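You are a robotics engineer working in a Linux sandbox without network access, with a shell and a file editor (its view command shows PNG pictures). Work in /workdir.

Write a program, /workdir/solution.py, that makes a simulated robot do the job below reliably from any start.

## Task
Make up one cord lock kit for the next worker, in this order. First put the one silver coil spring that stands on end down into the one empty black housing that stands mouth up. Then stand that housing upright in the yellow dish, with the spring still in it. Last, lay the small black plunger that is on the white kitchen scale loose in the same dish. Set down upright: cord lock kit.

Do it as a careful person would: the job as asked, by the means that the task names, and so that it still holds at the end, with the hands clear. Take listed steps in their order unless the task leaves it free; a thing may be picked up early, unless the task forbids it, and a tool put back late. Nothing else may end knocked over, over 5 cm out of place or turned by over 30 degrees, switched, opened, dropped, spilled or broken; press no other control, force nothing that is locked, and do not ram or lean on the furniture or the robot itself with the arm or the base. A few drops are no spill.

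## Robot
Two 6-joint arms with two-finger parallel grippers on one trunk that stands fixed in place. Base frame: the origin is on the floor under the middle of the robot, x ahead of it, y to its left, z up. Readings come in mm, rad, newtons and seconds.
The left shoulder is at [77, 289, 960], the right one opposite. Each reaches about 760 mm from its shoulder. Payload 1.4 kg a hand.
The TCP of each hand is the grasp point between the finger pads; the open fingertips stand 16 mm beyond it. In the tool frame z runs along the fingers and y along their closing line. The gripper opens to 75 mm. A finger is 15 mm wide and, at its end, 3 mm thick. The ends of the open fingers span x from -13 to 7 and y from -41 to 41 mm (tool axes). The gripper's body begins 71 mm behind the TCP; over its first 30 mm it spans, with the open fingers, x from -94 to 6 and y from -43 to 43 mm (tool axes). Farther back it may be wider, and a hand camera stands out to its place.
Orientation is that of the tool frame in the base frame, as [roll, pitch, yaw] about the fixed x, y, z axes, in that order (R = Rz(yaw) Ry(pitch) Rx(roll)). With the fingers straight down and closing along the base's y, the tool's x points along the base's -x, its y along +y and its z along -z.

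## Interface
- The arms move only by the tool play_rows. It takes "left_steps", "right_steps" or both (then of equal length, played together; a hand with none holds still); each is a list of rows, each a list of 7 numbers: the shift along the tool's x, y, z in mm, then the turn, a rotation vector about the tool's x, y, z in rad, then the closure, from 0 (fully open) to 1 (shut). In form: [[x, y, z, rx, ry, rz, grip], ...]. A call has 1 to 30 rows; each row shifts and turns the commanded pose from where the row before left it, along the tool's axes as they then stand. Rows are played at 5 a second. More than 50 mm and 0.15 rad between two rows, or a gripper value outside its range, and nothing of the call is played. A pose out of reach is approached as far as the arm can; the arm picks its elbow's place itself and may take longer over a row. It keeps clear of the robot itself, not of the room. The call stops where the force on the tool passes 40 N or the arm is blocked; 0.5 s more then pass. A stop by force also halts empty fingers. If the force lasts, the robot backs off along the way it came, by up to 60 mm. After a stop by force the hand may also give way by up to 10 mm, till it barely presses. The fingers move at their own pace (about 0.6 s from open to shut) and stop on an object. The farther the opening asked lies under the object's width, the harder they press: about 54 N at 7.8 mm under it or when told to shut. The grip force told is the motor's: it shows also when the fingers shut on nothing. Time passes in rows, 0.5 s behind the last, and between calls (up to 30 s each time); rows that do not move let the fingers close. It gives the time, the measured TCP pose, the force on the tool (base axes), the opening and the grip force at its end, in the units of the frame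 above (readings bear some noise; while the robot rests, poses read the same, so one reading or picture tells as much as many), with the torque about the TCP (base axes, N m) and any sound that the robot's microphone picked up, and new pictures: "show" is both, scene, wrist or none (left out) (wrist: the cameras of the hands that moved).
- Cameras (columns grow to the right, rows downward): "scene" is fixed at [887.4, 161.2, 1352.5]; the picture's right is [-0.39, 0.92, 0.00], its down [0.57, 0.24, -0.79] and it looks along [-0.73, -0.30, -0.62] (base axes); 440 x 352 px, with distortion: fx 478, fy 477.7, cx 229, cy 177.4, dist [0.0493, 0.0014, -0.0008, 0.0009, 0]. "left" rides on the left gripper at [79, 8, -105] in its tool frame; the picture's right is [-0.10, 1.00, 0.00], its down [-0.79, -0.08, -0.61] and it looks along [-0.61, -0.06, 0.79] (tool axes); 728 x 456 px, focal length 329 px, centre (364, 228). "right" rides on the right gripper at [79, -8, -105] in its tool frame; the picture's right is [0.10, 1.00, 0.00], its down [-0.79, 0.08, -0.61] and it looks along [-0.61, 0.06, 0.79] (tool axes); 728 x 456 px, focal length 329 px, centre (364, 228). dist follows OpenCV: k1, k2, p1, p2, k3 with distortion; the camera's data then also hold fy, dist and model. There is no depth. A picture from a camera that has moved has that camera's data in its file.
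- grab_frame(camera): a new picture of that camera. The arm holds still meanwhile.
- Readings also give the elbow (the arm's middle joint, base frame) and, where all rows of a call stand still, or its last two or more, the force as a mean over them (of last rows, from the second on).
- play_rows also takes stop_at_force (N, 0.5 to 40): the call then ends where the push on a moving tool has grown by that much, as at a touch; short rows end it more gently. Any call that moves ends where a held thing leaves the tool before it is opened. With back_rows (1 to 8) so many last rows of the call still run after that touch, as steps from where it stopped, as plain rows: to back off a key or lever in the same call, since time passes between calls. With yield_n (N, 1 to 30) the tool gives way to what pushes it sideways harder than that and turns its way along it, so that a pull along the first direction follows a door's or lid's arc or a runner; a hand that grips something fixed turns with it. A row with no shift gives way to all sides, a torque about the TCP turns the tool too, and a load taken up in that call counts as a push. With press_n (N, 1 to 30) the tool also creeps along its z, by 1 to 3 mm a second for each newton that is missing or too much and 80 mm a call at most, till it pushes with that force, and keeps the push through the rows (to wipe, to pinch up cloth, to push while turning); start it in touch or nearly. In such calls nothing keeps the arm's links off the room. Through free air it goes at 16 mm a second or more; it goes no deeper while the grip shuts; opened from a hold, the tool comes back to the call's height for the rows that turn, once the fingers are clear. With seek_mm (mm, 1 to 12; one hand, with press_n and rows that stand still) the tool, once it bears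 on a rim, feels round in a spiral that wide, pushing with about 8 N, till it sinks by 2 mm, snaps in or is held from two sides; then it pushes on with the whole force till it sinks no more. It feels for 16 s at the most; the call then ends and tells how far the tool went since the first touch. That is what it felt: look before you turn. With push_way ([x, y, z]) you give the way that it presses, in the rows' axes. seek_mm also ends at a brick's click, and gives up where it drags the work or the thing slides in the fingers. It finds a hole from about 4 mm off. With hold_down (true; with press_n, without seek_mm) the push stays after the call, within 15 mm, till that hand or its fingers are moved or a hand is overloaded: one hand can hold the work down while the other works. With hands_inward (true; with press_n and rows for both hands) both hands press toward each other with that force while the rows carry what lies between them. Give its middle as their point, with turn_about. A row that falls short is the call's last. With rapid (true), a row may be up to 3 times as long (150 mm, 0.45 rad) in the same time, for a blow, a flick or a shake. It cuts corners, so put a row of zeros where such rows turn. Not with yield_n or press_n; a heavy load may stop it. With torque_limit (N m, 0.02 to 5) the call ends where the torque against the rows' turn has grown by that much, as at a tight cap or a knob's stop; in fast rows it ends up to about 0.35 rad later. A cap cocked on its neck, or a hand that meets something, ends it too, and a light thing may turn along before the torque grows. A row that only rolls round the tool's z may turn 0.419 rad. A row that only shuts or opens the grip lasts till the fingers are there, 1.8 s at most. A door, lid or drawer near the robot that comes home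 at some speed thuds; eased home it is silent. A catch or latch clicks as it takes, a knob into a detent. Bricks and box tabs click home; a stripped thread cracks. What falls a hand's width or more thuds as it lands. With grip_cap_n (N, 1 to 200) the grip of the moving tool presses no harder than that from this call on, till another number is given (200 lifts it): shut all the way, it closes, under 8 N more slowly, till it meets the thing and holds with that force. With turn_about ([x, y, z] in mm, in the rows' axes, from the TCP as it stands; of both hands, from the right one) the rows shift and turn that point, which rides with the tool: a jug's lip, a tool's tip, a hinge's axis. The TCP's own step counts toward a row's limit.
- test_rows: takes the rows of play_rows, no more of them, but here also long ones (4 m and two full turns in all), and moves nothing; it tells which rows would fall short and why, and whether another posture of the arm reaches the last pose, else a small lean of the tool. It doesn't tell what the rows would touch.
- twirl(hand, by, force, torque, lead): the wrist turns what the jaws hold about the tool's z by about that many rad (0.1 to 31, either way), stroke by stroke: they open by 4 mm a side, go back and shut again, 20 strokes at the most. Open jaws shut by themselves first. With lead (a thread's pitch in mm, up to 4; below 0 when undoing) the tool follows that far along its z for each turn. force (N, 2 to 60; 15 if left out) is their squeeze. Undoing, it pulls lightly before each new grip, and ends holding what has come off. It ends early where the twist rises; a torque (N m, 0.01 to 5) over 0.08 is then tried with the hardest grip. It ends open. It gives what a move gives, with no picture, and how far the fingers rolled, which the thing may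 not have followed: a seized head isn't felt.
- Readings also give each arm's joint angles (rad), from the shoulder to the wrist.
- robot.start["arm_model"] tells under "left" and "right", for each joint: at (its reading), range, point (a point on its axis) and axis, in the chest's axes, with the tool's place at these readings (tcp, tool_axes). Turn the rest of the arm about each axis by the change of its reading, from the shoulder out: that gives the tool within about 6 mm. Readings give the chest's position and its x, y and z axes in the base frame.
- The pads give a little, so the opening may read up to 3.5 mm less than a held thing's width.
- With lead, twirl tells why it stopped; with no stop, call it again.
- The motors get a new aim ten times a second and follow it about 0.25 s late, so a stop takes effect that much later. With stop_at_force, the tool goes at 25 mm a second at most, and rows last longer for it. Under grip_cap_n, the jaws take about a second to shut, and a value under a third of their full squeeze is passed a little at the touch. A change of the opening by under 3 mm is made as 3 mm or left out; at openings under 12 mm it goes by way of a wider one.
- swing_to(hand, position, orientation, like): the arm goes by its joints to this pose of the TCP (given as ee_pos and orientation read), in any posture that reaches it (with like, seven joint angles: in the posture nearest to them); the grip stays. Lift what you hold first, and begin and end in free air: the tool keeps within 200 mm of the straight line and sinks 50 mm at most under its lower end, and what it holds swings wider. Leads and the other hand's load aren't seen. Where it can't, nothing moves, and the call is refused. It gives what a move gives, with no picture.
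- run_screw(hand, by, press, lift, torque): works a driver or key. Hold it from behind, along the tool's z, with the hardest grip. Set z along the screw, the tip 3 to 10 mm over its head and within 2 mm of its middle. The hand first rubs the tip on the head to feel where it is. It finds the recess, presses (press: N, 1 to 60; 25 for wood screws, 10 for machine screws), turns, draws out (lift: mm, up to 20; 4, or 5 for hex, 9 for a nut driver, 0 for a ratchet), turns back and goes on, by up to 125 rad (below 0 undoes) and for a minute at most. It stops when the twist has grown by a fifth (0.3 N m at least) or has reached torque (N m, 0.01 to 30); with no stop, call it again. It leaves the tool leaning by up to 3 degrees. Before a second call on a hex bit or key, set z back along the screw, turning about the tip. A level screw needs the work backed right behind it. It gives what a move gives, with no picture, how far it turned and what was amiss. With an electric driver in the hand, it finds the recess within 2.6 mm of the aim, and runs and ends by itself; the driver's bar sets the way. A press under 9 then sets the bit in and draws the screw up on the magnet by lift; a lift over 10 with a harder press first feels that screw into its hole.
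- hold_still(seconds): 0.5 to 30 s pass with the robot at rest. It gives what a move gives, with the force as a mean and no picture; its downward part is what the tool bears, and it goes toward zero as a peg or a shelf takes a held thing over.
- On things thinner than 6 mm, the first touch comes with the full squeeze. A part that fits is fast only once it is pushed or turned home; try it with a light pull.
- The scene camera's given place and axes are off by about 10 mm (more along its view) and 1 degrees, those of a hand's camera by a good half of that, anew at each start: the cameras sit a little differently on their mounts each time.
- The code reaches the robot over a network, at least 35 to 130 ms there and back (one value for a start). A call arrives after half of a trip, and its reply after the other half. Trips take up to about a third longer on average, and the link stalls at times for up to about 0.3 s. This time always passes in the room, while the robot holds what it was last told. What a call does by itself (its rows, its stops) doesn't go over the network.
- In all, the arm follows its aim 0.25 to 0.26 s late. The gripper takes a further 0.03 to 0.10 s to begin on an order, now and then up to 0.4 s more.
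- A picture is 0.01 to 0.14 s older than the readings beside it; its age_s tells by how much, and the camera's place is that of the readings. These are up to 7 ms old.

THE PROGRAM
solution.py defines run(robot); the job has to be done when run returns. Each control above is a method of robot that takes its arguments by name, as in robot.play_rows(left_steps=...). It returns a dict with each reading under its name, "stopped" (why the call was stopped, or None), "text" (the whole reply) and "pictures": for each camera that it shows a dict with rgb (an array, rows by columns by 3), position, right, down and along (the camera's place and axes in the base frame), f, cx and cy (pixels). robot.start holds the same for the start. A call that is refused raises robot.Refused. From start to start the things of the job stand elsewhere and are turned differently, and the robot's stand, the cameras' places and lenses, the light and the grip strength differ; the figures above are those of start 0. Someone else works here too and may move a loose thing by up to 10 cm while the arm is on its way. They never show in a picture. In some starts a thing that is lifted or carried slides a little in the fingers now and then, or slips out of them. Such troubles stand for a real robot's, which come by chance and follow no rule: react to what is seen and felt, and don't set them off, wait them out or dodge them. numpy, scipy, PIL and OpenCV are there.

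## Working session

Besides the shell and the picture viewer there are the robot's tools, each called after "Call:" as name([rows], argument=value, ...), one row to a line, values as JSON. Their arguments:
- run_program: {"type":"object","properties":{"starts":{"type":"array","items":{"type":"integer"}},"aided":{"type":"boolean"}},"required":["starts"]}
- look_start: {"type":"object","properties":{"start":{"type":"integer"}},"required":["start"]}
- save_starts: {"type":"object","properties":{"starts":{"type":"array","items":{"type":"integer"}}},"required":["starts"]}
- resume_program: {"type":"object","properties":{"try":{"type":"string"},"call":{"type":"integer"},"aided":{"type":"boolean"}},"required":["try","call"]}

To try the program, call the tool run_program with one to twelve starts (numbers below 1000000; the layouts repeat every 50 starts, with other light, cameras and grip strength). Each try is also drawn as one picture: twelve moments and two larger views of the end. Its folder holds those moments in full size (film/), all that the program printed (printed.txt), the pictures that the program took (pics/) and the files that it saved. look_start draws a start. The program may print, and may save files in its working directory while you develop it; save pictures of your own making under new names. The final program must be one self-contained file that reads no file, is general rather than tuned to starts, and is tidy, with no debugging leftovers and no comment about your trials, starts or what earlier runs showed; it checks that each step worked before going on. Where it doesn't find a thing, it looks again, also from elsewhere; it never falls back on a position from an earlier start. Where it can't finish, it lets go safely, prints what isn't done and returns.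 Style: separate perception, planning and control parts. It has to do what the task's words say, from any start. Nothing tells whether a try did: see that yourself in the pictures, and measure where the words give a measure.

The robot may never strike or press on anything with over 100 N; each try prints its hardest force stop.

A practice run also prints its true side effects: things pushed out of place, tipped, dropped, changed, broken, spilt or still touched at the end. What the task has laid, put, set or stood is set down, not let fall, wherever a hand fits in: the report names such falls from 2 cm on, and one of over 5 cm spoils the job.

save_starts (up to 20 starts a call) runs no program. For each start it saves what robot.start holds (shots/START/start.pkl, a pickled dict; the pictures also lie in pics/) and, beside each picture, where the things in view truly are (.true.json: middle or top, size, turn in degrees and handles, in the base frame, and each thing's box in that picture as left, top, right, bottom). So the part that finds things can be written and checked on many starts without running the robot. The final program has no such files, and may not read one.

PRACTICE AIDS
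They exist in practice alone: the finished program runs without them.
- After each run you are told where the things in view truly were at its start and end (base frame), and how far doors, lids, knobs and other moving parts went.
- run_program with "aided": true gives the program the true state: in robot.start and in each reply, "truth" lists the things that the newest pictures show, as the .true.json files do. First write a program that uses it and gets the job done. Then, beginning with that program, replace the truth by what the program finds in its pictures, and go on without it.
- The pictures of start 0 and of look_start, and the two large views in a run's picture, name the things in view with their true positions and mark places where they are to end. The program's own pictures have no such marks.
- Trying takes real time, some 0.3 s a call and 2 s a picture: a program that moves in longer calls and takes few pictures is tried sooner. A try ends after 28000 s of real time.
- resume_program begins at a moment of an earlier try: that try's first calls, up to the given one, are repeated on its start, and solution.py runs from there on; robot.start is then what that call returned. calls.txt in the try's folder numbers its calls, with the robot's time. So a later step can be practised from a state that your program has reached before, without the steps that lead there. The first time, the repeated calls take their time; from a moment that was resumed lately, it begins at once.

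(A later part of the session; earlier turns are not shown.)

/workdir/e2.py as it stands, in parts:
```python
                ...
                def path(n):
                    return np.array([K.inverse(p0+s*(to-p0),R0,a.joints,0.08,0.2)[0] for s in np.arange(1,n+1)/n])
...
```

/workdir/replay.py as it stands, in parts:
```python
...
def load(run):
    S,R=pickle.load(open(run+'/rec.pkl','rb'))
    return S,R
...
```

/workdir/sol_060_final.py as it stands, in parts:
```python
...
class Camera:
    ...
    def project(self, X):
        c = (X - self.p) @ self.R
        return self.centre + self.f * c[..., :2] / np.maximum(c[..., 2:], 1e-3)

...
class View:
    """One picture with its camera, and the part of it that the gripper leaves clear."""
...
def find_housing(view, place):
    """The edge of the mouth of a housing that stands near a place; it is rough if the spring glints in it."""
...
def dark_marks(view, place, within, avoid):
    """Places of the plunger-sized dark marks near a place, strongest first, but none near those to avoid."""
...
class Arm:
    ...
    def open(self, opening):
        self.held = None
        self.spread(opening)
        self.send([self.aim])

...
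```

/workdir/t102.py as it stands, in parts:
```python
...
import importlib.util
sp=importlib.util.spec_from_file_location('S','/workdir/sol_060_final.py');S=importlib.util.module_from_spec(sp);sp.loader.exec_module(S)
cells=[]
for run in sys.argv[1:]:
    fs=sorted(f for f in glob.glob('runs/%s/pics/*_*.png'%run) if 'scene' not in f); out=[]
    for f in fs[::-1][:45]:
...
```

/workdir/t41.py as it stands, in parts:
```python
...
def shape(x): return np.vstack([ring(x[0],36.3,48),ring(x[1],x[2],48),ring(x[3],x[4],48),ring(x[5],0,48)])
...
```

View /workdir/m.png

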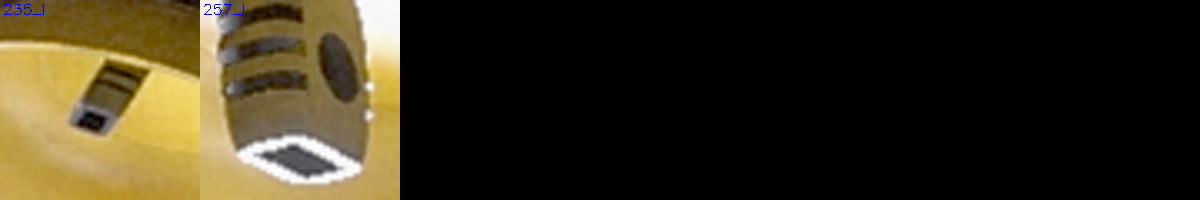

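View /workdir/runs/062_start707/film.png

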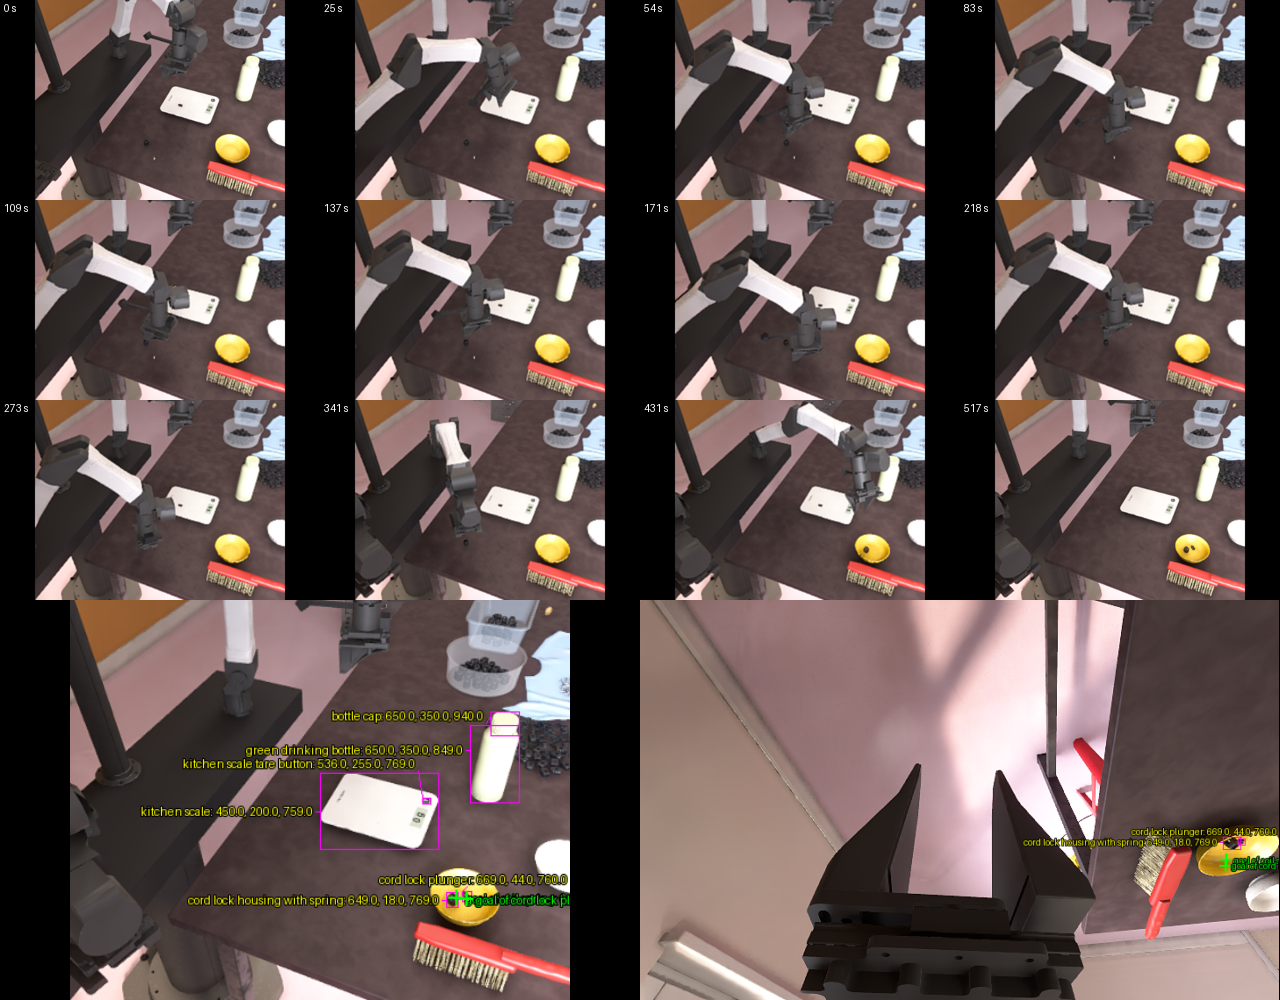

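```bash
cd /workdir; cat > t104.py <<'E'
import json,sys,cv2,numpy as np,glob,os
import importlib.util
sp=importlib.util.spec_from_file_location('S','/workdir/sol_060_final.py');S=importlib.util.module_from_spec(sp);sp.loader.exec_module(S)
run='062_start707'
fs=sorted(f for f in glob.glob('runs/%s/pics/*_*.png'%run) if 'scene' not in f)
cells=[]
for f in fs[-42:]:
    p=json.load(open(f[:-3]+'json')); p['rgb']=cv2.imread(f)[:,:,::-1]; v=S.View(p)
    for P in ([366,-59,750.],[649,18,757.]):
        P=np.array(P)
        if np.linalg.norm(P-v.camera.p)>260: continue
        for m in S.dark_marks(v,P+12*S.UP,35,[])[:2]+[P]:
            try: e=S.find_housing(v,np.r_[m[:2],P[2]])
            except Exception as x: e=None
            if e is not None and e.likeness>0.5:
                c=v.camera.project(e.place+20*S.UP).astype(int); w=20
                a=cv2.copyMakeBorder(p['rgb'][:,:,::-1].copy(),99,99,99,99,0)[c[1]-w+99:c[1]+w+99,c[0]-w+99:c[0]+w+99]
                if a.shape[:2]!=(2*w,2*w): continue
                a=cv2.resize((255*(a/255.)**.7).astype(np.uint8),None,fx=6,fy=6,interpolation=cv2.INTER_CUBIC)
                d=v.camera.p-e.place
                cv2.putText(a,'#%s %s %.0fdeg'%(os.path.basename(f)[:3],'dish' if P[0]>600 else 'table',np.degrees(np.arctan2(np.hypot(*d[:2]),d[2]))),(2,14),0,.5,(255,0,0),1); cells.append(a); break
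cells=cells[-20:]
while len(cells)%5: cells.append(0*cells[0])
cv2.imwrite('m.png',np.vstack([np.hstack(cells[i:i+5]) for i in range(0,len(cells),5)]))
E
python t104.py
```

```text
Traceback (most recent call last):
  File "/workdir/t104.py", line 24, in <module>
    cv2.imwrite('m.png',np.vstack([np.hstack(cells[i:i+5]) for i in range(0,len(cells),5)]))
                        ~~~~~~~~~^^^^^^^^^^^^^^^^^^^^^^^^^^^^^^^^^^^^^^^^^^^^^^^^^^^^^^^^^^
ValueError: need at least one array to concatenate
```

View /workdir/m.png

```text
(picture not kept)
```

```bash
cd /workdir; cat > t104.py <<'E'
import json,sys,cv2,numpy as np,glob,os
run='062_start707'
fs=sorted(f for f in glob.glob('runs/%s/pics/*_*.png'%run) if 'scene' not in f)
cells=[]
for f in fs[-40:]:
    p=json.load(open(f[:-3]+'json')); im=cv2.imread(f)
    n=int(os.path.basename(f)[:3])
    for P in ([366,-59,770.],[649,18,777.]):
        d=np.array(P)-p['position']; z=d@p['along']
        if np.linalg.norm(d)>260 or z<30: continue
        c=np.array([p['cx']+p['f']*(d@p['right'])/z,p['cy']+p['f']*(d@p['down'])/z]).astype(int); w=52
        if not(0<c[0]<728 and 0<c[1]<456): continue
        a=cv2.copyMakeBorder(im,99,99,99,99,0)[c[1]-w+99:c[1]+w+99,c[0]-w+99:c[0]+w+99]
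        a=cv2.resize((255*(a/255.)**.7).astype(np.uint8),None,fx=2,fy=2,interpolation=cv2.INTER_CUBIC)
        cv2.putText(a,'#%d %s %.0fdeg'%(n,'dish' if P[0]>600 else 'table',np.degrees(np.arctan2(np.hypot(*d[:2]),-d[2]))),(2,14),0,.5,(255,0,0),1); cells.append(a)
print(len(cells))
cells=cells[-35:]
while len(cells)%7: cells.append(0*cells[0])
cv2.imwrite('m.png',np.vstack([np.hstack(cells[i:i+7]) for i in range(0,len(cells),7)]))
E
python t104.py
```

```text
17
```

View /workdir/m.png

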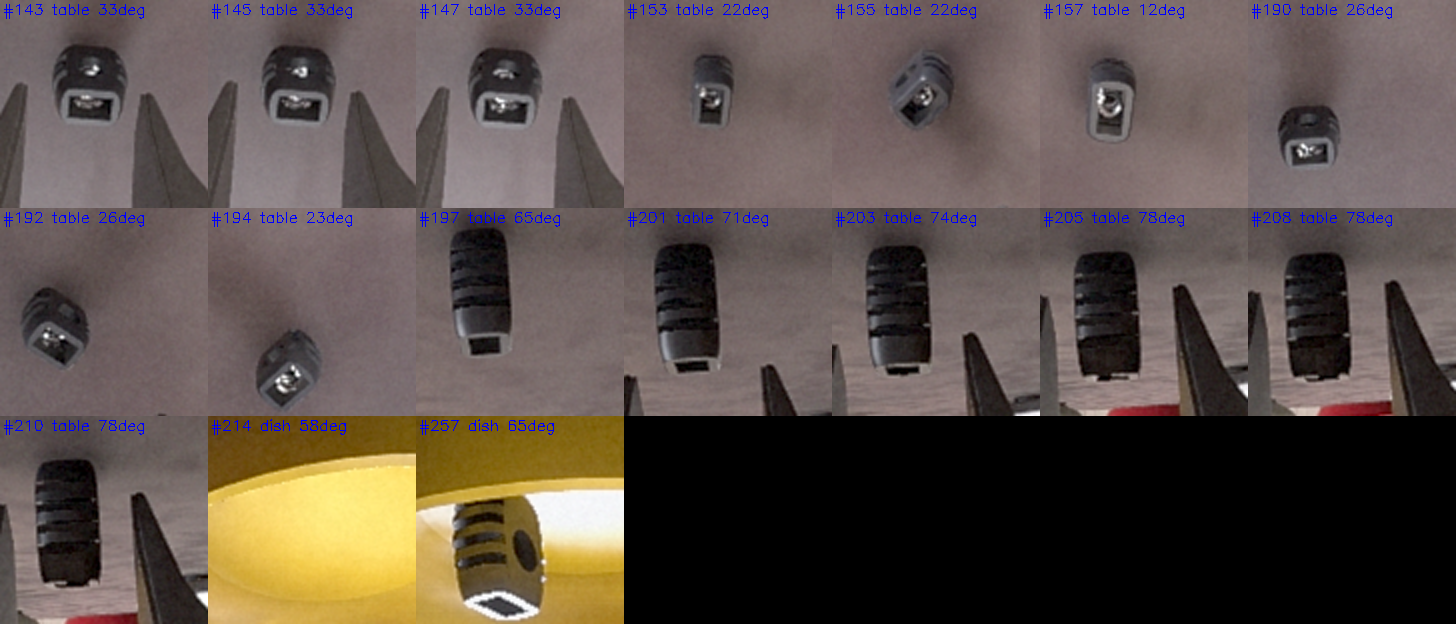

